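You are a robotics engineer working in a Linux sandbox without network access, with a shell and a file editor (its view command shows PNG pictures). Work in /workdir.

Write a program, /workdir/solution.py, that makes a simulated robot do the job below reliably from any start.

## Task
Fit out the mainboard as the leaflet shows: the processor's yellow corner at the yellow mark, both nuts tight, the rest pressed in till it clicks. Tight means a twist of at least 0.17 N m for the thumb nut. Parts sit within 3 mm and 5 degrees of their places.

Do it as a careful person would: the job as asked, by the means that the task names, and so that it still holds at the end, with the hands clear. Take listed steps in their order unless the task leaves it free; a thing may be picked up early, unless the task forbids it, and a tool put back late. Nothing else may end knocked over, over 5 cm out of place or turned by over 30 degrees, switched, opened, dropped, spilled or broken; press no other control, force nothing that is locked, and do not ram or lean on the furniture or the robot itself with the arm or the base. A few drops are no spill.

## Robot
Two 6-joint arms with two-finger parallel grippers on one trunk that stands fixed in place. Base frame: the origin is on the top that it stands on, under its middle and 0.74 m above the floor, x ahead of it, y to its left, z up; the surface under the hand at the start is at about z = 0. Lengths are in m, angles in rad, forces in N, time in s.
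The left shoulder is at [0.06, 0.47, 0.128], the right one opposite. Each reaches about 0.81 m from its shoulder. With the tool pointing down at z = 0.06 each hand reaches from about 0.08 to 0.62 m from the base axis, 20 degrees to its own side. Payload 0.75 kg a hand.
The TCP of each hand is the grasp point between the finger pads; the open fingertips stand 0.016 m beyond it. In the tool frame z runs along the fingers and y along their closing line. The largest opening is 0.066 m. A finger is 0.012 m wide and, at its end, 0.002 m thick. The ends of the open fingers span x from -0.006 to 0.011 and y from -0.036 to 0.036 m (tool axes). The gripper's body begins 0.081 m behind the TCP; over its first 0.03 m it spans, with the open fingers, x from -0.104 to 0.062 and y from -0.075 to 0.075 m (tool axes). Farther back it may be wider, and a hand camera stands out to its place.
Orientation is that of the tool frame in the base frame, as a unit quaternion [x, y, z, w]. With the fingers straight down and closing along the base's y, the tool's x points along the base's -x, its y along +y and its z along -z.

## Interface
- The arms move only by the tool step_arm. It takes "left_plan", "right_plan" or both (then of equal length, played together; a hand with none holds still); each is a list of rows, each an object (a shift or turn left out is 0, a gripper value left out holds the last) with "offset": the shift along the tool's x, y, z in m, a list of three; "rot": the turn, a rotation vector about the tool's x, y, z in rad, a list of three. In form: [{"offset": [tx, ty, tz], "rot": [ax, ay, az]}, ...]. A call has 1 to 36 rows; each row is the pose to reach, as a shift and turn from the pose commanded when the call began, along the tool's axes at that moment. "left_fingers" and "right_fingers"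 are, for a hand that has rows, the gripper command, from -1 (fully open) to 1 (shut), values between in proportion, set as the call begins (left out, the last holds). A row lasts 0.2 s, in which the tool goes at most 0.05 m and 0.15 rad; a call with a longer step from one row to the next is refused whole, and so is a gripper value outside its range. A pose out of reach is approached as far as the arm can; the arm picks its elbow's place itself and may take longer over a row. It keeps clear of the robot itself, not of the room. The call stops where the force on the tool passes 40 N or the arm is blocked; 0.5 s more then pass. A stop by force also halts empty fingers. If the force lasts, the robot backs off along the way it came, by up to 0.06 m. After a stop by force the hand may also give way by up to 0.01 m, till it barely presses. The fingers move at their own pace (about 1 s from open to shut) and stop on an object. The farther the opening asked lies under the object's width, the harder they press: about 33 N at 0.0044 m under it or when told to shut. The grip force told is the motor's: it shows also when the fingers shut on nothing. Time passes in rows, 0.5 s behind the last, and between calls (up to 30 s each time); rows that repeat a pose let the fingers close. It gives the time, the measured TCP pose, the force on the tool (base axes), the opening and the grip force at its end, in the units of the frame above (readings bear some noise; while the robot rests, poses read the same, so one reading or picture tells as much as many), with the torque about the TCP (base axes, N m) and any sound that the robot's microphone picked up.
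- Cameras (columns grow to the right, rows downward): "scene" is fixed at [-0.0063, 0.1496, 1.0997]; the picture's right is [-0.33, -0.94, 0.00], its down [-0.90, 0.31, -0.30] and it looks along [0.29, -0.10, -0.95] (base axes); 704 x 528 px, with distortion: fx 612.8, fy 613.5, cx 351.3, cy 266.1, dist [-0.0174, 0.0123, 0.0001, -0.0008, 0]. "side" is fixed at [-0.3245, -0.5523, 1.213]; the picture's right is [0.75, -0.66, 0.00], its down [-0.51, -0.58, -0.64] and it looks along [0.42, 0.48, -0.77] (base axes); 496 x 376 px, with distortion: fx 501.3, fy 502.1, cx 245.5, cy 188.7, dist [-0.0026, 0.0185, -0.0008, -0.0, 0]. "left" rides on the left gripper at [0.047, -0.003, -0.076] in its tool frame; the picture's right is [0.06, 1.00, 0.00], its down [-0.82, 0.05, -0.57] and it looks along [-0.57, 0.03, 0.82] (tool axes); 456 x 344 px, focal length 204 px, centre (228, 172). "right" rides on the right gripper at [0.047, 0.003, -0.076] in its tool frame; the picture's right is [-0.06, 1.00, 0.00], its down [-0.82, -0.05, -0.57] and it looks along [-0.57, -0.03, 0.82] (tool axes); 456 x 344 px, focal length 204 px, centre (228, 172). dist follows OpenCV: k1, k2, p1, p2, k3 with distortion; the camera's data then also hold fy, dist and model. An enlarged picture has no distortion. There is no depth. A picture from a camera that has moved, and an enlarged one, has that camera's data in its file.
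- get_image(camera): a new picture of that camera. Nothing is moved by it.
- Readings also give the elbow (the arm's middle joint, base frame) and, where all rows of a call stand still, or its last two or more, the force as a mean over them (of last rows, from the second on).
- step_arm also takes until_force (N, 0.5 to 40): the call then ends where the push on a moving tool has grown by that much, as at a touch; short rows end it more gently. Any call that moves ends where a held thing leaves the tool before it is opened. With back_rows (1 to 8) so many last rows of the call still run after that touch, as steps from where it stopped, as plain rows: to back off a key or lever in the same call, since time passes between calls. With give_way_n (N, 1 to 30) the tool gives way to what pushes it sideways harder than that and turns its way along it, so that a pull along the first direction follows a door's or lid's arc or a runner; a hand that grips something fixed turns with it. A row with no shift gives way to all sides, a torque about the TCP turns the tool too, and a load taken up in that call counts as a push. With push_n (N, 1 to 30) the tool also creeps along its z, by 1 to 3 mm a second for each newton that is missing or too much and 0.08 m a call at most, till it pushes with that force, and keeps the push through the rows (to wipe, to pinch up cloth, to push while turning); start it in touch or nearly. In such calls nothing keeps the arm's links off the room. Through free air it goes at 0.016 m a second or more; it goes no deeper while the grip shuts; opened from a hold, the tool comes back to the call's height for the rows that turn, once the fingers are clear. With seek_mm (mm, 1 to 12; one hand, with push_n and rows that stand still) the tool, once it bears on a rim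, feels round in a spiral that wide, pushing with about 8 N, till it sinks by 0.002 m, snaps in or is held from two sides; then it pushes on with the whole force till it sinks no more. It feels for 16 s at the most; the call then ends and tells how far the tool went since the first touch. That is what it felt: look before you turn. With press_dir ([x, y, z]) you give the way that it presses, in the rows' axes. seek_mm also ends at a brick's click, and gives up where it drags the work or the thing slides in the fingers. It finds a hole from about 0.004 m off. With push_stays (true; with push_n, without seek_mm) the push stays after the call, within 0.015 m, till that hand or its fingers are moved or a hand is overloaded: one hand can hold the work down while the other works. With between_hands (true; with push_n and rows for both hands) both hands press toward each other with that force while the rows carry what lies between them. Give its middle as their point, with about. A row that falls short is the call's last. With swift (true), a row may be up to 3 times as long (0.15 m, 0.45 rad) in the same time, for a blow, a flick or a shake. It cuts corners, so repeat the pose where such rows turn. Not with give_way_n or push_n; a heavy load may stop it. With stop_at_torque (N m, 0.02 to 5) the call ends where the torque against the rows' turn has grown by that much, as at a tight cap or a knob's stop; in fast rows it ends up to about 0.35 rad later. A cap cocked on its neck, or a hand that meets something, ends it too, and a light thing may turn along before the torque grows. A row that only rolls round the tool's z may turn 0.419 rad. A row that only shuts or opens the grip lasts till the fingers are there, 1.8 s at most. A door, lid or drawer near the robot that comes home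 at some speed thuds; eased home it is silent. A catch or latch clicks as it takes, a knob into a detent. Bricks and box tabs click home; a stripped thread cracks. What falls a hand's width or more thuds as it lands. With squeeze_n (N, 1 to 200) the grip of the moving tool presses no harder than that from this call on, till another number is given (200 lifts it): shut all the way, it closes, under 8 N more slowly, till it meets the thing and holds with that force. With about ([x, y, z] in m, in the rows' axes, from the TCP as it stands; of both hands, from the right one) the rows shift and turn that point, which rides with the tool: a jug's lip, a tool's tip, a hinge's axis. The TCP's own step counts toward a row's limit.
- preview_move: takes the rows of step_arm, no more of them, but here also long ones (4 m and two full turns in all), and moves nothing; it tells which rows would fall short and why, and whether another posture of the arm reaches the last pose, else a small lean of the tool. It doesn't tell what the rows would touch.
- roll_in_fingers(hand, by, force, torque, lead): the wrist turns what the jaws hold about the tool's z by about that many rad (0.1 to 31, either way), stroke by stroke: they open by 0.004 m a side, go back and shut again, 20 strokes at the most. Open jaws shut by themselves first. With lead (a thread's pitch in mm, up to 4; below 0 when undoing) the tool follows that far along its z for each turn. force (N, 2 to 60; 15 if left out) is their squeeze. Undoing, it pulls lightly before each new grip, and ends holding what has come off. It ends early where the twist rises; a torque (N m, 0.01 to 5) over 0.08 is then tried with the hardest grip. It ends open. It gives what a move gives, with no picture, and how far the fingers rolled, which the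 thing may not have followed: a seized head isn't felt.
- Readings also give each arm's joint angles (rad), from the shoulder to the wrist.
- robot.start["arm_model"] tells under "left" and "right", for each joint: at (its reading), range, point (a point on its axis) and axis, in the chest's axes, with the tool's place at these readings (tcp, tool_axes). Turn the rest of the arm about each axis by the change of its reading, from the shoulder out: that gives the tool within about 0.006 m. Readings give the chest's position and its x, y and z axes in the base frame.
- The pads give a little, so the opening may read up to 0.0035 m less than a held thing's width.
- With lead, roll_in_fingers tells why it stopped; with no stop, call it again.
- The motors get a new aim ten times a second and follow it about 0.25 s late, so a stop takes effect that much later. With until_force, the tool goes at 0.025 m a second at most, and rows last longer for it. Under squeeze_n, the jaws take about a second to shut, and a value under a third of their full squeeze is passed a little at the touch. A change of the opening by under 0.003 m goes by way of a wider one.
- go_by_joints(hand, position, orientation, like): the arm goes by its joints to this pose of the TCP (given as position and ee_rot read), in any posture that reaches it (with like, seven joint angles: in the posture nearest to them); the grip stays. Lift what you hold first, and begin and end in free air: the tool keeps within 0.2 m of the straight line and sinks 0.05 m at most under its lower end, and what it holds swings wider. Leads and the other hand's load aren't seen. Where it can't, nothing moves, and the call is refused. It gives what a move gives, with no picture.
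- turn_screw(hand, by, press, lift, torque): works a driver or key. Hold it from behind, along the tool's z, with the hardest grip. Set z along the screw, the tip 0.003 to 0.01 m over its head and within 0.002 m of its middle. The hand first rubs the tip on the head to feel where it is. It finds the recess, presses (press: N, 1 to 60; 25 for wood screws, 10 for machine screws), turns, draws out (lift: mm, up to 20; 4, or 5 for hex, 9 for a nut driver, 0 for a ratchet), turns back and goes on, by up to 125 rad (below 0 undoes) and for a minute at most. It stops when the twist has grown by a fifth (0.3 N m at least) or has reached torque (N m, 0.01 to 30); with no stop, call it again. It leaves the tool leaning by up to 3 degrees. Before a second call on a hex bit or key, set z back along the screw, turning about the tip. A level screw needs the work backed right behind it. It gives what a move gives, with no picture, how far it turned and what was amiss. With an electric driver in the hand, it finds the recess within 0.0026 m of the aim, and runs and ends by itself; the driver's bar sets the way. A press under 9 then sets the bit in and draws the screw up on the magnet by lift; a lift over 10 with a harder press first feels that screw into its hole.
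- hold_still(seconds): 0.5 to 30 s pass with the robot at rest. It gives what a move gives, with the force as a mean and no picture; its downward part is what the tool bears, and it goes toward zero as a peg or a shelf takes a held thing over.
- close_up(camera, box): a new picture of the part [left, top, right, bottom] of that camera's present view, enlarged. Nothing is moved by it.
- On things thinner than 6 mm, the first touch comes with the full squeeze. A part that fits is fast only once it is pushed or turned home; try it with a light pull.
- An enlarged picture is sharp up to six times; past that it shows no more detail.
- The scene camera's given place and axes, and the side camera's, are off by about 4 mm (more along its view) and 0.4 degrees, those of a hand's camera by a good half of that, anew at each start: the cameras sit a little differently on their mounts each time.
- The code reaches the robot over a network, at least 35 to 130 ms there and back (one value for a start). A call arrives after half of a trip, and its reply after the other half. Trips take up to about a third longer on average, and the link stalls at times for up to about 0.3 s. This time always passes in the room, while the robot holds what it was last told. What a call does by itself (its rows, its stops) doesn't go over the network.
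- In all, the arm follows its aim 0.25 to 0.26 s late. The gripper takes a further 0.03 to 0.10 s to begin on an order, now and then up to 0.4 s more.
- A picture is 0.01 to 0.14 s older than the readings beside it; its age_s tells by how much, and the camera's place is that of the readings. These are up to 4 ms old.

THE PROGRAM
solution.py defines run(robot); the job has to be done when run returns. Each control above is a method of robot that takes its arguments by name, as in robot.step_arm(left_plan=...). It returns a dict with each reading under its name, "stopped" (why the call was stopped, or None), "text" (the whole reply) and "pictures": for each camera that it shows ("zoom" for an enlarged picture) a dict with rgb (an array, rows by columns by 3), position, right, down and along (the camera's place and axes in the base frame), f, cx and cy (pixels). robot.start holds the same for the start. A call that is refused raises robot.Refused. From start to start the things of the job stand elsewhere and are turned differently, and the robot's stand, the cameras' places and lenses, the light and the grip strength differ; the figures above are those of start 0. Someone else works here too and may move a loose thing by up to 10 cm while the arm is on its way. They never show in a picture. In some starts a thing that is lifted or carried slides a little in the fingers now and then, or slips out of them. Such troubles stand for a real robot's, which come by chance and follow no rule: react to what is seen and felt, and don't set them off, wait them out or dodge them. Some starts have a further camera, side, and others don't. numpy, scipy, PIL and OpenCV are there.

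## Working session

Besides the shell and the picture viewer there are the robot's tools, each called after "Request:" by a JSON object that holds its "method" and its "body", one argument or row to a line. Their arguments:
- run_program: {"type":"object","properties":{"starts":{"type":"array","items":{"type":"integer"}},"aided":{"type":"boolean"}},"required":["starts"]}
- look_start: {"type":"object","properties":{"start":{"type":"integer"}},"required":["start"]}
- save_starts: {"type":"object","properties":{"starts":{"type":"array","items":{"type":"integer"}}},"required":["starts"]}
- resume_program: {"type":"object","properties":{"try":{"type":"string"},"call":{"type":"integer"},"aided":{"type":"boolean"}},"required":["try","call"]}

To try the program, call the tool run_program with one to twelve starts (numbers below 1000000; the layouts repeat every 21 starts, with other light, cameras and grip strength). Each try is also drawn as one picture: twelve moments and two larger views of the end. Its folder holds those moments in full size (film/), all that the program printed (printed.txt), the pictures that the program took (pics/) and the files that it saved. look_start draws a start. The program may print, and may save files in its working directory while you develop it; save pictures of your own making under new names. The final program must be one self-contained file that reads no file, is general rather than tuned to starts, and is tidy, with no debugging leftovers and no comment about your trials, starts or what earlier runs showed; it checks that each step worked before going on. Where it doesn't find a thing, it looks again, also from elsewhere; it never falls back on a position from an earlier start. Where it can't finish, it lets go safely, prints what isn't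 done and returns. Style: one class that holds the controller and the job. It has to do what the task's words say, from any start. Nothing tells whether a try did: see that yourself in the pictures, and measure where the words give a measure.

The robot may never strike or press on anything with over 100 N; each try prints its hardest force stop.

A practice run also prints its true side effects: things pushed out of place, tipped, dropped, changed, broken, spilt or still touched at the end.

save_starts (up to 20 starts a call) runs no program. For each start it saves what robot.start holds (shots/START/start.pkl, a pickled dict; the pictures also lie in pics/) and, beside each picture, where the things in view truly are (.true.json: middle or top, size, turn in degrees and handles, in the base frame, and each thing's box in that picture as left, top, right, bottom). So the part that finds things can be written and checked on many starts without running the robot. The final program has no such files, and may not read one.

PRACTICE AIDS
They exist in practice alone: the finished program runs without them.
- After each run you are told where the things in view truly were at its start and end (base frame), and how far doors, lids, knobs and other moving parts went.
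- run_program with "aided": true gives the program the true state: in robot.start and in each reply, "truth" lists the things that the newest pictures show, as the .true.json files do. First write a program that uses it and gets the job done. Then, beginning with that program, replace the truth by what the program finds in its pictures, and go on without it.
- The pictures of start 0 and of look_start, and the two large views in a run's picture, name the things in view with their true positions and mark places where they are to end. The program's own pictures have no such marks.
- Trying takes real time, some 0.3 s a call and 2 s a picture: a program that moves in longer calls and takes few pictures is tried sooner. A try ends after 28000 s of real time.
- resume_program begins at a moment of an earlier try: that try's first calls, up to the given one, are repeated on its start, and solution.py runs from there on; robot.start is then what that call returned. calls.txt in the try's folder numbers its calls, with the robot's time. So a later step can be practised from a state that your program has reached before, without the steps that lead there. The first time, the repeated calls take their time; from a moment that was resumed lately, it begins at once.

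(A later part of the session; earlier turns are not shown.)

```bash
cd /workdir && wc -l src/*.py && ls runs | tail -8
```

```text
   204 src/a_geometry.py
    97 src/b_models.py
   221 src/c_vision.py
   116 src/c_whole.py
   139 src/d_arm.py
   119 src/e_parts.py
   183 src/f_motion.py
   129 src/g_finding.py
   123 src/g_seeing.py
   285 src/h_handling.py
    73 src/i_nuts.py
   116 src/j_job.py
    46 src/x_dev.py
  1851 total
036_start34
036_start35
036_start36
036_start40
037_start0
037_start2
037_start27
037_start4
```

```bash
cd /workdir && cat src/h_handling.py
```

```text
    # ------------------------------------------------------------ taking hold

    def strain(self, arm, T):
        """How awkward it is to bring the tool down to T; infinite where the arm cannot."""
        angles = arm.solve(T)
        room = np.minimum(arm.room(angles), arm.room(arm.solve(shifted(T, UP * 0.05))))
        return np.where(room > 0.04, abs(angles[..., 3]) + abs(angles[..., 5]) / 4 + 0.1 / (abs(room) + 0.05), np.inf)

    def elbow_room(self, part, T, width):
        """The opening that keeps the fingers best clear of the part and all else at T, and by how much."""
        openings = np.minimum(width + np.array([16, 12, 8, 5]) * MM, WIDEST)
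        clear = [min((opening - width) / 2, self.distance(apply(T, hand_skin(opening, 5)), 8 * MM, part))
                 for opening in openings]
        return openings[np.argmax(np.array(clear) + 0.05 * openings)], max(clear)

    def choose_grasp(self, arm, part, grasps, goals):
        """The best (grasp, goal) for taking the part from where it is to one of the goals, or None.

        After a setback, chance has a say in the choice.
        """
        strains = self.strain(arm, part.pose @ np.array([grasp.tool for grasp in grasps]))
        grasps = [grasp._replace(cost=grasp.cost + strain + self.random.rand() * min(self.setbacks, 3))
                  for grasp, strain in zip(grasps, strains) if strain < np.inf]
        grasps = [grasp._replace(cost=grasp.cost + self.crowding(arm, part, part.pose, grasp))
                  for grasp in sorted(grasps, key=lambda grasp: grasp.cost)[:120]
                  if arm.room(arm.solve(part.stand_off(grasp, 0.035))) > 0.02]
        if not (grasps and len(goals)):
            return None
        tools = np.array([grasp.tool for grasp in grasps])
        costs = np.array([[grasp.cost for grasp in grasps] + self.strain(arm, goal @ tools) for goal in goals])
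        best, choice = np.inf, None
        for g, k in zip(*np.unravel_index(np.argsort(costs, None)[:200], costs.shape)):
            if costs[g, k] >= best:
                break
            cost = costs[g, k] + self.crowding(arm, part, goals[g], grasps[k])
            if cost < best:
                best, choice = cost, (grasps[k], goals[g])
        return choice

    def crowding(self, arm, part, T, grasp):
        """A cost for the want of room round the hand when it holds the part at T."""
        opening, clear = self.elbow_room(part, T @ grasp.tool, grasp.width)
        lowest = apply(T @ grasp.tool, hand_skin(opening, 5))[:, 2].min()
        if min(clear, lowest) < -2.5 * MM or arm.fouls_base(arm.solve(T @ grasp.tool), opening):
            return np.inf
        return max(0, 4 - clear / MM) ** 2 / 5 + max(0, 3 - lowest / MM) ** 2 / 6

    def take(self, arm, part, grasp, rise=0.4, lean=0.1):
        """Shuts the fingers on the part, guided by sight; its height (mm) and tilt (degrees) are in so much doubt."""
        opening = self.elbow_room(part, part.pose @ grasp.tool, grasp.width)[0]
        self.log('TAKE', arm.hand, part.name, 'tip', apply(grasp.tool, TIP) * 1e3, 'z', grasp.tool[:3, 2], 'cost %.1f open %.0f clear %.1f low %.1f' % (grasp.cost, opening / MM, self.elbow_room(part, part.pose @ grasp.tool, grasp.width)[1] / MM, apply(part.pose @ grasp.tool, hand_skin(opening, 5))[:, 2].min() / MM))
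        self.travel(arm, part.stand_off(grasp, 0.035), WIDEST)
        for doubt, pace in ((6, 1.0), (2, 0.4)):
            if not self.sight_part(arm, part, spread(doubt, doubt, rise, lean)):
                raise Trouble("it is not where it was seen")
            goal = part.stand_off(grasp, 6 * MM) if pace == 1 else part.pose @ grasp.tool
            if self.line(arm, goal, pace, opening=opening):
                raise Trouble("the hand does not get there")
        if arm.tool()[2, 3] - goal[2, 3] > 6 * MM and arm.force[2] > 10:
            raise Trouble("something is in the fingers' way")
        self.settle(arm, goal, 1.0 * MM, 2)
        self.log('at grasp', mmdeg(gap(part.pose @ grasp.tool, arm.tool())), arm.force)
        self.grip(arm, 0)
        self.log('gripped', arm.opening, arm.squeeze, 'width', grasp.width)
        if not 0.85 * grasp.width - 3.5 * MM < arm.opening < grasp.width + 9 * MM:
            raise Trouble("the fingers did not get hold of it")
        arm.load, arm.grasp = part, inv(arm.tool()) @ part.pose

    def pick(self, arm, part, grasp):
        self.take(arm, part, grasp, *((3, 3) if abs(part.pose[2, 2]) < 0.9 else ()))
        self.line(arm, shifted(arm.tool(), UP * 0.05), 0.5)
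        self.check_hold(arm)
        if part.shape is PROCESSOR and 8 * MM < part.pose[2, 3] < 18 * MM:
            self.rest.pose = part.pose

    def check_hold(self, arm):
        if arm.opening < 2 * MM:
            raise Trouble("it has slipped out of the fingers")

    def let_go(self, arm, way=UP * 0.045):
        part = arm.load
        part.pose = arm.tool() @ arm.grasp
        self.ease(arm)
        self.grip(arm, self.elbow_room(part, arm.tool(), arm.opening + 1 * MM)[0])
        arm.load = None
        self.line(arm, shifted(arm.tool(), way), 0.6)

    def fetch(self, part):
        """Gets the part into the left hand, fit for putting it in. Returns the seat that suits the grasp."""
        goals = [self.board.pose @ seat for seat in part.seats]
        for _ in range(3):
            choice = self.choose_grasp(self.left, part, part.grasps, goals)
            if choice:
                self.pick(self.left, part, choice[0])
                return inv(self.board.pose) @ choice[1]
            if self.hand_over(part, goals):
                return part.seats[0]
            self.lay_anew(part)
            self.find(part)
        raise Trouble("there is no way to take it")

    def hand_over(self, part, goals):
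        """Takes a lying part by one end with the right hand and gives it to the left. Returns whether that can be done."""
        left, right = self.left, self.right
        ends = [grasp for grasp in part.spare
                if abs(apply(grasp.tool, TIP)[0]) > 0.03 and grasp.tool[0, 2] * grasp.tool[0, 3] < 0.003]
        meeting = pose((0.27, 0, 0.12), turn(-X * np.pi / 4) @ turn(UP * np.pi * (part.pose[2, 1] > 0)))
        choice = ends and self.choose_grasp(right, part, ends, [meeting])
        if not choice:
            return False
        self.employ(right)
        self.pick(right, part, choice[0])
        self.travel(right, meeting @ inv(right.grasp))
        if not self.sight_load(right, self.look(right, apply(right.tool() @ right.grasp, part.around()))):
            raise Trouble("it is no longer in the fingers")
        giver = Thing(Shape(fingers(right.opening, 2).solids + HAND_BODY.solids), right.tool())
        part.pose, right.load = right.tool() @ right.grasp, None
        self.fixtures.append(giver)
        try:
            choice = self.choose_grasp(left, part, part.grasps, goals)
            if not choice:
                raise Trouble("the left hand cannot take it over")
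            self.log('take over', apply(choice[0].tool, TIP) * 1e3, choice[0].tool[:3, 2], self.elbow_room(part, part.pose @ choice[0].tool, choice[0].width))
            self.take(left, part, choice[0], 5, 1.5)
        finally:
            self.fixtures.remove(giver)
            right.load = None if left.load else part
        self.grip(right, WIDEST)
        self.line(right, right.tool() @ pose((0, 0, -0.06)), 0.6)
        self.park(right)
        self.check_hold(left)
        return True

    def free_places(self, part, faces, shared):
        """Poses in which the part would rest on one of these faces, with room round it; if asked, for both hands."""
        spots = np.array(list(itertools.product(np.arange(0.11, 0.45, 0.02), np.arange(-0.1, 0.5, 0.02), [0])))
        for arm in self.arms[:1 + shared]:
            spots = spots[abs(norm(spots - arm.shoulder * (1, 1, 0)) - 0.38) < 0.185]
        rooms = [self.distance(spot[None] + UP * 5 * MM, 0.08, part) - 0.05 * norm(spot - (0.25, 0.2, 0)) for spot in spots]
        places = [shifted(T, spot) for spot in spots[np.argsort(rooms)[-12:]] for face in faces for T in yawed(face, 1)[::3]]
        return [T for T in places if self.distance(apply(T, part.skin) * (1, 1, 0.3), 0.012, part) >= 0.012]

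    def lay(self, arm, goal):
        """Sets the load down on the table."""
        self.travel(arm, shifted(goal, UP * 0.03) @ inv(arm.grasp))
        self.line(arm, goal @ inv(arm.grasp), 0.3, wrench=np.zeros(6))
        self.let_go(arm)
        self.employ(self.left)

    def lay_anew(self, part):
        """Moves a part to where it is better to take: a flat one to between the arms, any other towards upright."""
        for faces in (part.faces[1:3],) if part.slots else (part.faces[:1], part.faces[1:5]):
            for arm in self.arms:
                goals = self.free_places(part, faces, part.shape is not STICK and bool(part.slots) or arm is self.right)
                choice = self.choose_grasp(arm, part, part.spare, goals)
                if choice:
                    self.employ(arm)
                    self.pick(arm, part, choice[0])
                    return self.lay(arm, choice[1])
        raise Trouble("neither hand can take it")

    def put_aside(self, arm):
        """Sets the load down at a free place, the way up that it is held."""
        part = arm.load
        part.pose = arm.tool() @ arm.grasp
        goals = self.free_places(part, [max(part.faces, key=lambda face: face[2, :3] @ part.pose[2, :3])], False)
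        choice = self.choose_grasp(arm, part, [Grasp(inv(arm.grasp), arm.opening, 0)], goals)
        if choice:
            return self.lay(arm, choice[1])
        below = self.clearance(np.vstack([apply(part.pose, part.skin), apply(arm.tool(), hand_skin(WIDEST, 15))]), 0.3)
        self.line(arm, shifted(arm.tool(), -UP * below), 0.3)
        self.let_go(arm)

    # ------------------------------------------------------------ putting in

    def line_up(self, arm, seat):
        """Brings the load just over its seat, by sight. Returns the seat's pose as the arm sees it."""
        part = arm.load
        self.travel(arm, shifted(self.board.pose @ seat, UP * (part.rim + 0.03)) @ inv(arm.grasp))
        for _ in range(2):
            self.check_hold(arm)
            near = apply(arm.tool() @ arm.grasp, part.around())
            views = [self.look(arm), self.look(arm, np.vstack([near, apply(self.board.pose @ seat, part.around())]))]
            if not self.sight_load(arm, views[1]):
                raise Trouble("it is no longer in the fingers")
            place = self.need_board(arm, views) @ seat
            goal = shifted(place, UP * (part.rim + 5 * MM)) @ inv(arm.grasp)
            self.line(arm, goal, 0.5)
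            self.settle(arm, goal)
        return place

    def offset(self, arm, seat):
        """Where the load is, in the axes of its seat."""
        return (inv(seat) @ arm.tool() @ arm.grasp)[:3, 3]

    def touch_down(self, arm, seat):
        """Sets the load lightly on its seat, again and again till it lands true. Returns whether it did."""
        part, lead, clicks = arm.load, np.zeros(3), self.clicks
        for _ in range(6):
            over, under = (shifted(seat, lead + UP * (part.rim + z * MM)) @ inv(arm.grasp) for z in (4, -2.5))
            if lead.any():
                self.line(arm, shifted(arm.tool(), UP * max(over[2, 3] - arm.tool()[2, 3], 3 * MM)), 0.4)
            if norm(gap(over, arm.tool())[:2]) > 0.7 * MM:
                self.line(arm, over, 0.4)
            self.line(arm, under, 0.12, wrench=np.zeros(6))
            miss = self.offset(arm, seat)
            self.log('touch', where(self, arm, seat), arm.force)
            if self.clicks > clicks or abs(miss[:2]).max() < (0.9 if miss[2] > part.rim - 1.8 * MM else 1.6) * MM:
                return True
            if miss[2] > part.rim + 3 * MM:
                break
            lead[:2] = np.clip(lead[:2] - 0.4 * (seat[:3, :3] @ miss)[:2], -2.5 * MM, 2.5 * MM)
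        return False

    def lower(self, arm, seat):
        """Lets the load down from where it has touched, as far as it goes under a light push. Returns its height."""
        height = self.offset(arm, seat)[2]
        for _ in range(8):
            here = arm.tool() @ arm.grasp
            goal = pose(here[:3, 3] - UP * np.clip(height + 2 * MM, 2 * MM, 7 * MM), seat[:3, :3]) @ inv(arm.grasp)
            self.line(arm, goal, 0.12, wrench=np.zeros(6))
            if self.offset(arm, seat)[2] > height - 1.5 * MM:
                self.push(arm, goal, 3, np.eye(3)[:2] * 1.5)
            before, height = height, self.offset(arm, seat)[2]
            if height > before - 1.5 * MM:
                break
        self.log('  lower', where(self, arm, seat), arm.force)
        self.ease(arm)
        return height

    def press_in(self, arm, seat):
        """Presses the load in from where it has touched down, till it clicks. Returns whether it has entered."""
        part, clicks = arm.load, self.clicks
        size = (part.shape.high - part.shape.low)[:2]
        sway = seat[:3, :2].T * np.maximum(size / size.max(), 0.4)[:, None] * np.clip(size.max() / 0.025, 1.5, 4)
        arm.jolted, first = True, self.offset(arm, seat)[2]
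        for force in np.arange(5, min(part.force, max(0.85 * arm.squeeze, 18)), 6):
            here = arm.tool() @ arm.grasp
            stopped = self.push(arm, pose(here[:3, 3] - UP * MM, seat[:3, :3]) @ inv(arm.grasp), force,
                                sway * min(1, force / 10))
            miss = self.offset(arm, seat)
            self.log('  bear', force, where(self, arm, seat), arm.force)
            if self.clicks > clicks or stopped or miss[2] < -2 * MM or abs(miss[:2]).max() > 3 * MM:
                break
        self.ease(arm)
        sunk = miss[2] < max(0.6 * part.rim, 2.5 * MM, min(first, part.rim + MM) - 1.5 * MM)
        return self.clicks > clicks or (sunk and abs(miss[:2]).max() < 2.5 * MM)

    def press_home(self, arm, part, height):
        """Presses on the top of a part that stands this high with both fingertips, which also levels it."""
        thumbs = min(part.thumbs, key=lambda way: way.cost + self.strain(arm, part.pose @ way.tool))
        self.travel(arm, shifted(part.pose @ thumbs.tool, UP * 0.03), thumbs.width)
        goal, clicks = self.need_board(arm, [self.look(arm)]) @ part.seat @ thumbs.tool, self.clicks
        self.line(arm, shifted(goal, UP * (height + 5 * MM)), 0.5)
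        self.settle(arm, shifted(goal, UP * (height + 5 * MM)))
        self.line(arm, shifted(goal, UP * (height - MM)), 0.12, wrench=np.zeros(6))
        start = arm.tool()
        for force in part.force * np.array([0.25, 0.5, 0.75, 1, 1]):
            stopped = self.push(arm, pose(np.r_[start[:2, 3], arm.tool()[2, 3] - MM], goal[:3, :3]), force, np.zeros((2, 3)))
            self.log('  thumbs', force, mmdeg(gap(arm.tool(), goal)), arm.force)
            if self.clicks > clicks or stopped or norm(gap(arm.tool(), start)[:2]) > 4 * MM:
                break
        self.ease(arm)
        self.line(arm, shifted(arm.tool(), UP * 0.045), 0.6)
        part.fast = part.fast or self.clicks > clicks

    def put_in(self, arm, seat):
        """Brings the load into its seat and lets go. A try that misses is made again, a little to one side."""
        part, clicks = arm.load, self.clicks
        longest = np.argmax((part.shape.high - part.shape.low)[:2])
        for wander in (0, 0, 0.8, -0.8, 0, 1.5, -1.5):
            place = self.line_up(arm, seat)
            if self.touch_down(arm, place @ pose(np.eye(3)[longest] * wander * MM)):
                if part.force:
                    entered = self.clicks > clicks or self.press_in(arm, place)
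                else:
                    entered = part.rim < 5 * MM or self.lower(arm, place) < 0.55 * part.rim
                if entered:
                    self.let_go(arm)
                    part.seat, part.pose, part.fast = seat, self.board.pose @ seat, self.clicks > clicks
                    return
            self.log('RETRY')
            self.line(arm, shifted(arm.tool(), UP * (part.rim + 0.015 - self.offset(arm, place)[2])), 0.3)
        raise Trouble("it does not go in")
```

```bash
cd /workdir && cat src/e_parts.py src/j_job.py src/i_nuts.py
```

```text
# ---------------------------------------------------------------- things and the ways to hold them

TIP = np.array([1.75, 0, 16]) * MM
WIDEST = 66 * MM
SURE = 0.13

Grasp = collections.namedtuple("Grasp", "tool width cost")


class Thing:
    def __init__(self, shape, T=None):
        self.shape, self.pose = shape, T


class Part(Thing):
    """A part of the kit. Its seat on the board is x, y, z (mm) and yaw (degrees); it fits in `turns` equal turns.

    `rim` is the height over the seat at which a part rests that has missed it, and `force` is what makes it click.
    `grasps` serve to put it in, `spare` ones to move it about, and `thumbs` to press on its top.
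    `slots` are its places in the foam holder, and `needs` names the part that has to be in before it.
    """

    def __init__(self, name, shape, seat, turns, grasps, spare, rim, force=0, thumbs=(), slots=(), needs=None):
        super().__init__(shape)
        self.name, self.needs, self.rim, self.force = name, needs, rim * MM, force
        self.grasps, self.spare, self.thumbs = grasps, spare, thumbs
        self.seats = [flat_pose(*np.array(seat[:3]) * MM, (seat[3] + 360 * k / turns) * DEG) for k in range(turns)]
        self.slots = [flat_pose(0, 0, 0, a) @ flat_pose(*np.array(slot[:3]) * MM, slot[3] * DEG + b)
                      for slot in slots for a in (0, np.pi) for b in (0, np.pi)[:3 - turns]]
        self.faces = [shape.resting(down) for down in (-UP, Y, -Y, X, -X, UP)]
        self.rests = self.faces[1:3] if slots else self.faces[:1]
        if shape is PROCESSOR:
            self.rests = [pose(-REST.low * UP)]
        if shape in (NETWORK_CARD, SOUND_CARD):
            self.rests = [shape.resting(side * Y + lean * UP) for side in SIDES for lean in (-0.4, 0, 0.4)]
        self.skin = shape.skin(8)
        self.seat, self.merit, self.decoys, self.fast, self.done = None, 0, [], False, False

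    def around(self, margin=12 * MM):
        return np.array(list(itertools.product(*zip(self.shape.low - margin, self.shape.high + margin))))

    def stand_off(self, grasp, distance):
        """The tool's pose on its way down to a grasp, with the fingertips still this far over the part's top."""
        out = self.pose[2, :3] - grasp.tool[:3, 1] * (self.pose[2, :3] @ grasp.tool[:3, 1])
        out /= norm(out) + 1e-9
        return self.pose @ shifted(grasp.tool, out * ((self.shape.corners - apply(grasp.tool, TIP)) @ out + distance).max())

    def has_entered(self, miss):
        """Whether it has found its way in, if it is by this step off its seat."""
        if self.shape is PROCESSOR:
            return abs(miss[:2]).max() < 1.1 * MM and miss[2] + self.shape.high[0] * abs(miss[3:5]).sum() < 1.9 * MM
        highest = 3.5 * MM if self.shape is COOLER else 0.6 * self.rim + 2.5 * MM
        return norm(miss[:2]) < 2.7 * MM and miss[2] < highest and norm(miss[3:5]) < 10 * DEG

    def look_alikes(self):
        """The steps about its middle that leave its outline much the same."""
        size = self.shape.high - self.shape.low
        quarters = 4 // len(self.seats) if abs(size[0] - size[1]) < MM else 2 // len(self.seats)
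        turns = [turn(UP * k * 2 * np.pi / len(self.seats) / quarters) for k in range(1, quarters)]
        if abs(self.pose[2, 2]) < 0.7:
            turns += [turn(X * np.pi), turn(Y * np.pi)]
        return [pose(self.shape.middle - R @ self.shape.middle, R) for R in [np.eye(3)] + turns]


def pinch(place, axis, width, leans=(0, 0), out=UP):
    """The ways to put the fingertips at this place (mm) of a part, coming from `out` and leaning about the axis."""
    grasps = []
    for angle in np.arange(leans[0], leans[1] + 1, 6) * DEG:
        along = turn(axis * angle) @ -out
        for closing in (axis, -axis):
            R = np.array([np.cross(closing, along), closing, along]).T
            cost = min(abs(angle) / 0.3, 3) + norm(np.array(place[:2])) / 20
            grasps.append(Grasp(pose(np.array(place) * MM - R @ TIP, R), width * MM, cost))
    return grasps


def all_round(height, width, ways, lean=0):
    axes = [turn(UP * np.pi * k / ways) @ X for k in range(ways)]
    return [grasp for axis in axes for grasp in pinch((0, 0, height), axis, width, (-lean, lean))]


def flatways(places, depth, height):
    """The ways to take a flat part across its height when it lies on either face; deep ones are better."""
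    return [grasp._replace(cost=grasp.cost + 1.3 * (depth - deep)) for x in places for side in SIDES for deep in {depth, 1.6}
            for grasp in pinch((x, -deep * side, height / 2), UP, height, (-30, 30), side * Y)]


def kit():
    """The parts in the order of the leaflet."""
    nut = dict(turns=12, grasps=all_round(10.5, 24, 6, 12), spare=all_round(10.5, 24, 6, 180), rim=17.5, needs="cooler")
    memory = dict(turns=1, grasps=[grasp for x in (0, -15, 15) for grasp in pinch((x, 0, 20), Y, 6.7, (-42, 42))],
                  spare=flatways((-44, -22, 0, 22, 44), 1.6, 36), rim=6.2, force=32,
                  thumbs=pinch((0, 0, 36), X, 66, (-6, 6)), slots=[(-30, 30, 10, 90), (10, 30, 10, 90)])
    card = dict(turns=1, grasps=[grasp for x in (0, 12, -12) for grasp in pinch((x, 0, 27), Y, 8, (-42, 42))],
                spare=flatways((-32, -16, 0, 16, 32), 5, 50), rim=6.2, force=34,
                thumbs=pinch((0, 0, 50), X, 66, (-6, 6)), slots=[(0, -60, 10, 0), (0, -100, 10, 0)])
    sink = ([grasp for y in (0, -7, 7) for grasp in pinch((0, y, 11.5), X, 27.9, (-42, 42))]
            + [grasp for x in (-9, 9) for grasp in pinch((x, 0, 11.5), Y, 27.9, (-12, 12))])
    stick = pinch((0, 0, 30), Y, 7.2, (-42, 42)) + pinch((0, 0, 30), X, 17, (-54, 54))
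    return [
        Part("processor", PROCESSOR, (-22, 22, 23, 0), 1, pinch((0, 0, 2.8), Y, 30, (-6, 6)), all_round(2.8, 30, 2, 12), 2.7),
        Part("cooler", COOLER, (-22, 22, 29, 0), 2, all_round(22, 52, 2, 30), all_round(22, 52, 2, 180), 19.5,
             needs="processor"),
        Part("first nut", NUT, (-22, 65, 34, 0), **nut),
        Part("second nut", NUT, (-22, -21, 34, 0), **nut),
        Part("beeper", BEEPER, (21, -30, 22.5, 0), 12, all_round(4, 13.6, 6, 18), all_round(6, 13.6, 6, 180), 4.7, 18,
             all_round(13, 4, 6)),
        Part("fan", FAN, (-22, 22, 65.5, 0), 4, all_round(4, 49.8, 2, 18), all_round(7, 49.8, 2, 180), 6, 26,
             all_round(15, 46, 2), needs="cooler"),
        Part("first memory module", MEMORY, (45, 18, 20.7, 90), **memory),
        Part("second memory module", MEMORY, (75, 18, 20.7, 90), **memory),
        Part("network card", NETWORK_CARD, (-36, -48, 20.7, 0), **card),
        Part("sound card", SOUND_CARD, (-36, -76, 20.7, 0), **card),
        Part("heat sink", SINK, (37, -69, 20.2, 0), 2, sink, all_round(8, 27.9, 2, 180), 1.6, 22, pinch((0, 0, 17), Y, 16)),
        Part("boot stick", STICK, (73, -68, 22.5, 0), 2, stick, pinch((0, 0, 30), X, 17, (-180, 180)), 10.5, 30,
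             pinch((0, 0, 47), X, 9, (-6, 6)), [(46, 30, 5, 0)]),
    ]

    # ------------------------------------------------------------ the whole job

    def install(self, part):
        """One try at bringing a part into its seat and making it fast there."""
        arm = self.left
        if self.overview is None:
            self.survey([])
        self.employ(arm)
        if part.shape is FAN and part.seat is None:
            self.face(arm, apply(self.cooler.pose, COOLER.middle), 0.17)
            miss = self.sight_seated(arm, self.cooler)[0]
            if self.cooler.has_entered(miss):
                part.seats = [self.cooler.seat @ flat_pose(*miss[:2], 36.5 * MM, miss[5]) @ T for T in yawed(np.eye(4), 1)[::6]]
        if part.seat is None:
            self.find(part)
            misses = [gap(inv(self.board.pose @ seat) @ part.pose, np.eye(4)) for seat in part.seats]
            part.seat = next((seat for seat, miss in zip(part.seats, misses)
                              if part.has_entered(miss) and abs(miss[5]) < max(5, 1.3 * len(misses)) * DEG), None)
        else:
            self.face(arm, apply(part.pose, part.shape.middle), 0.17)
        if part.seat is None:
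            self.put_in(arm, self.fetch(part))
        self.fasten(arm, part)

    def fasten(self, arm, part):
        """Checks by sight that a part has entered its seat, and presses or screws it home."""
        for presses in range(5):
            self.grip(arm, WIDEST)
            miss, seat = self.sight_seated(arm, part)
            if not part.has_entered(miss):
                part.seat, part.fast = None, False
                raise Trouble("it does not sit in its place")
            if part.shape is NUT and not part.fast:
                return self.screw_tight(arm, part, seat)
            if not part.force or (miss[2] < 1.8 * MM or presses) and part.fast or presses >= 2 and miss[2] < 1.2 * MM:
                part.fast = True
                return None
            self.press_home(arm, part, max(miss[2], 0))
        raise Trouble("it does not click")

    def recover(self):
        """Draws both hands back from where a step broke off, and puts down what they still hold."""
        for arm in self.arms:
            if arm.opening < 2 * MM:
                arm.load = None
        for arm in sorted(self.arms, key=lambda arm: arm.load is not None):
            try:
                if arm.load:
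                    self.follow(arm, arm.rising(arm.tool(), 0.12), 0.5)
                    self.employ(arm)
                    self.put_aside(arm)
                elif self.clearance(apply(arm.tool(), hand_skin(arm.opening, 15)), 0.03) < 0.03 or self.right.load:
                    self.grip(arm, min(arm.opening + 8 * MM, WIDEST), squeeze_n=200)
                    self.line(arm, arm.tool() @ pose(-UP * 0.06), 0.5)
            except Trouble as trouble:
                self.log('recover', trouble)
                continue

    def persist(self, part, undone):
        """Tries a part again and again; `undone` keeps, for each part not yet in, the reason why."""
        undone[part.name] = f"the {part.needs} is not in"
        for self.setbacks in range(0 if part.needs in undone else 5):
            try:
                self.log('=====', part.name, self.setbacks); self.save(part)
                self.install(part)
                del undone[part.name]
                return
            except Trouble as trouble:
                undone[part.name] = str(trouble)
                self.log('TROUBLE', trouble)
                self.recover()

    def review(self, parts):
        """Looks over the board from several sides. Returns those of the parts that were not seen to sit well."""
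        arm, centre = self.left, self.board.pose[:3, 3] + UP * 0.04
        for lean in (0.6, 0.3, 0.6):
            if parts:
                self.face(arm, centre, 0.24, lean)
                board = self.need_board(arm, [self.look(arm)])
                misses = [self.sight_seated(arm, part, board)[0] for part in parts]
                parts = [part for part, miss in zip(parts, misses)
                         if not (part.fast and part.has_entered(miss) and miss[2] < 2 * MM)]
        return parts

    def fit_out(self, undone):
        """Does the steps in the leaflet's order, checks the result, and comes back to what is left."""
        self.survey(self.parts)
        self.employ(self.right)
        cards = sorted(self.parts[8:10], key=lambda card: 1 if card.pose is None else card.pose[1, 3])
        for _ in range(3):
            for part in self.parts[:8] + cards + self.parts[10:]:
                if part.name in undone:
                    self.persist(part, undone)
            self.log('REVIEW')
            for part in self.review([part for part in self.parts[2:] if part.name not in undone]):
                self.persist(part, undone)
            if not undone:
                break

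    def work(self):
        undone = {part.name: "the work broke off before it" for part in self.parts}
        try:
            self.fit_out(undone)
        except Trouble as trouble:
            print(f"The work broke off: {trouble}.")
            self.recover()
        for arm in self.arms:
            try:
                self.park(arm)
            except Trouble as trouble:
                print(f"The {arm.hand} hand is not parked: {trouble}.")
        for name, why in undone.items():
            print(f"Not done: the {name} ({why}).")
        if not undone:
            print("The mainboard is fitted out.")

    # ------------------------------------------------------------ the nuts

    def roll(self, arm, angle, step=0.4, **options):
        """Turns the hand about its own axis by the last joint alone."""
        turns = np.linspace(0, angle, 2 + int(abs(angle) / step))[1:]
        return self.play(arm, arm.aim + np.outer(np.r_[0, turns], np.eye(6)[5]), **options)

    def spin(self, arm, seat, top, angle):
        """One stroke that runs the nut down with both fingertips on its top. Returns the height of that top."""
        above = pose(np.r_[seat[:2, 3], top + TIP[2] + 4 * MM], turn(X * np.pi))
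        above = arm.tool(np.r_[arm.solve(above)[:5], -2.75])
        self.line(arm, pose(above[:3, 3], arm.tool()[:3, :3]), 0.3)
        self.roll(arm, -2.75 - arm.angles[5], opening=13 * MM)
        self.settle(arm, above, 1.2 * MM)
        self.line(arm, shifted(above, -UP * 6 * MM), 0.15, rest=0, wrench=np.r_[-3 * UP, 0, 0, 0])
        if self.roll(arm, angle):
            raise Trouble("the hand was stopped on the nut")
        self.log('  spun', '%.1f' % angle, (apply(arm.tool(), TIP) - seat[:3, 3]) / MM, arm.force)
        return apply(arm.tool(), TIP)[2]

    def spin_down(self, arm, seat):
        """Runs a nut that was just set on its stud to the end of its thread. Returns the height of its top."""
        tops = [self.spin(arm, seat, seat[2, 3] + NUT.high[2] + 5 * MM, 5.5)]
        while len(tops) < 12 and not (len(tops) > 5 and tops[-1] > tops[-3] - 0.3 * MM):
            left = (tops[-1] - tops[0] + THREAD) / PITCH * 2 * np.pi
            if left < 2:
                break
            tops.append(self.spin(arm, seat, tops[-1], min(left, 5.5)))
        return tops[-1]

    def tighten(self, arm, part, seat, top):
        """Turns the nut by short strokes beside the cooler, till the fingers slip round it. Returns whether they did.

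        The nut has flats, so the opening changes as they slip; at this squeeze that takes well over the twist asked for.
        """
        place = seat[:3, 3] + (seat[:3, 3] - self.cooler.pose[:3, 3]) / 50
        holds = [pose(np.r_[place[:2], top - 5 * MM], self.board.pose[:3, :3] @ turn(UP * yaw) @ turn(X * np.pi)) @ pose(-TIP)
                 for yaw in (np.pi / 2, -np.pi / 2)]
        hold = min(holds, key=lambda T: self.strain(arm, T)) @ pose(rotation=turn(-UP * 0.3))
        self.line(arm, shifted(arm.tool(), UP * 8 * MM), 0.3)
        self.roll(arm, arm.solve(hold)[5] - arm.angles[5], opening=29 * MM)
        self.settle(arm, shifted(hold, UP * 11 * MM))
        self.line(arm, hold, 0.2)
        slips = 0
        for _ in range(16):
            self.settle(arm, hold, 1.2 * MM, 2)
            self.grip(arm, 0, squeeze_n=27)
            openings = [arm.opening]
            for _ in range(3):
                self.roll(arm, 0.2, 0.21)
                openings.append(arm.opening)
            slips = slips + 1 if np.ptp(openings) > 0.5 * MM else 0
            self.log('  stroke', np.array(openings) / MM, '%.2f %.0f' % (arm.twist, arm.squeeze))
            self.grip(arm, 29 * MM, squeeze_n=200)
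            if min(openings) < 19 * MM:
                slips = 0
                break
            if slips >= 3:
                break
            self.roll(arm, arm.solve(hold)[5] - arm.angles[5])
        self.line(arm, shifted(arm.tool(), UP * 12 * MM), 0.3)
        return slips >= 3

    def screw_tight(self, arm, part, seat):
        top = self.spin_down(arm, seat)
        for _ in range(3):
            if self.tighten(arm, part, seat, top) and top < seat[2, 3] + NUT.high[2] + 2.5 * MM:
                self.line(arm, shifted(arm.tool(), UP * 0.035), 0.6)
                part.fast = True
                return
            top = self.spin(arm, seat, top, 5.5)
        raise Trouble("it does not get tight")
```

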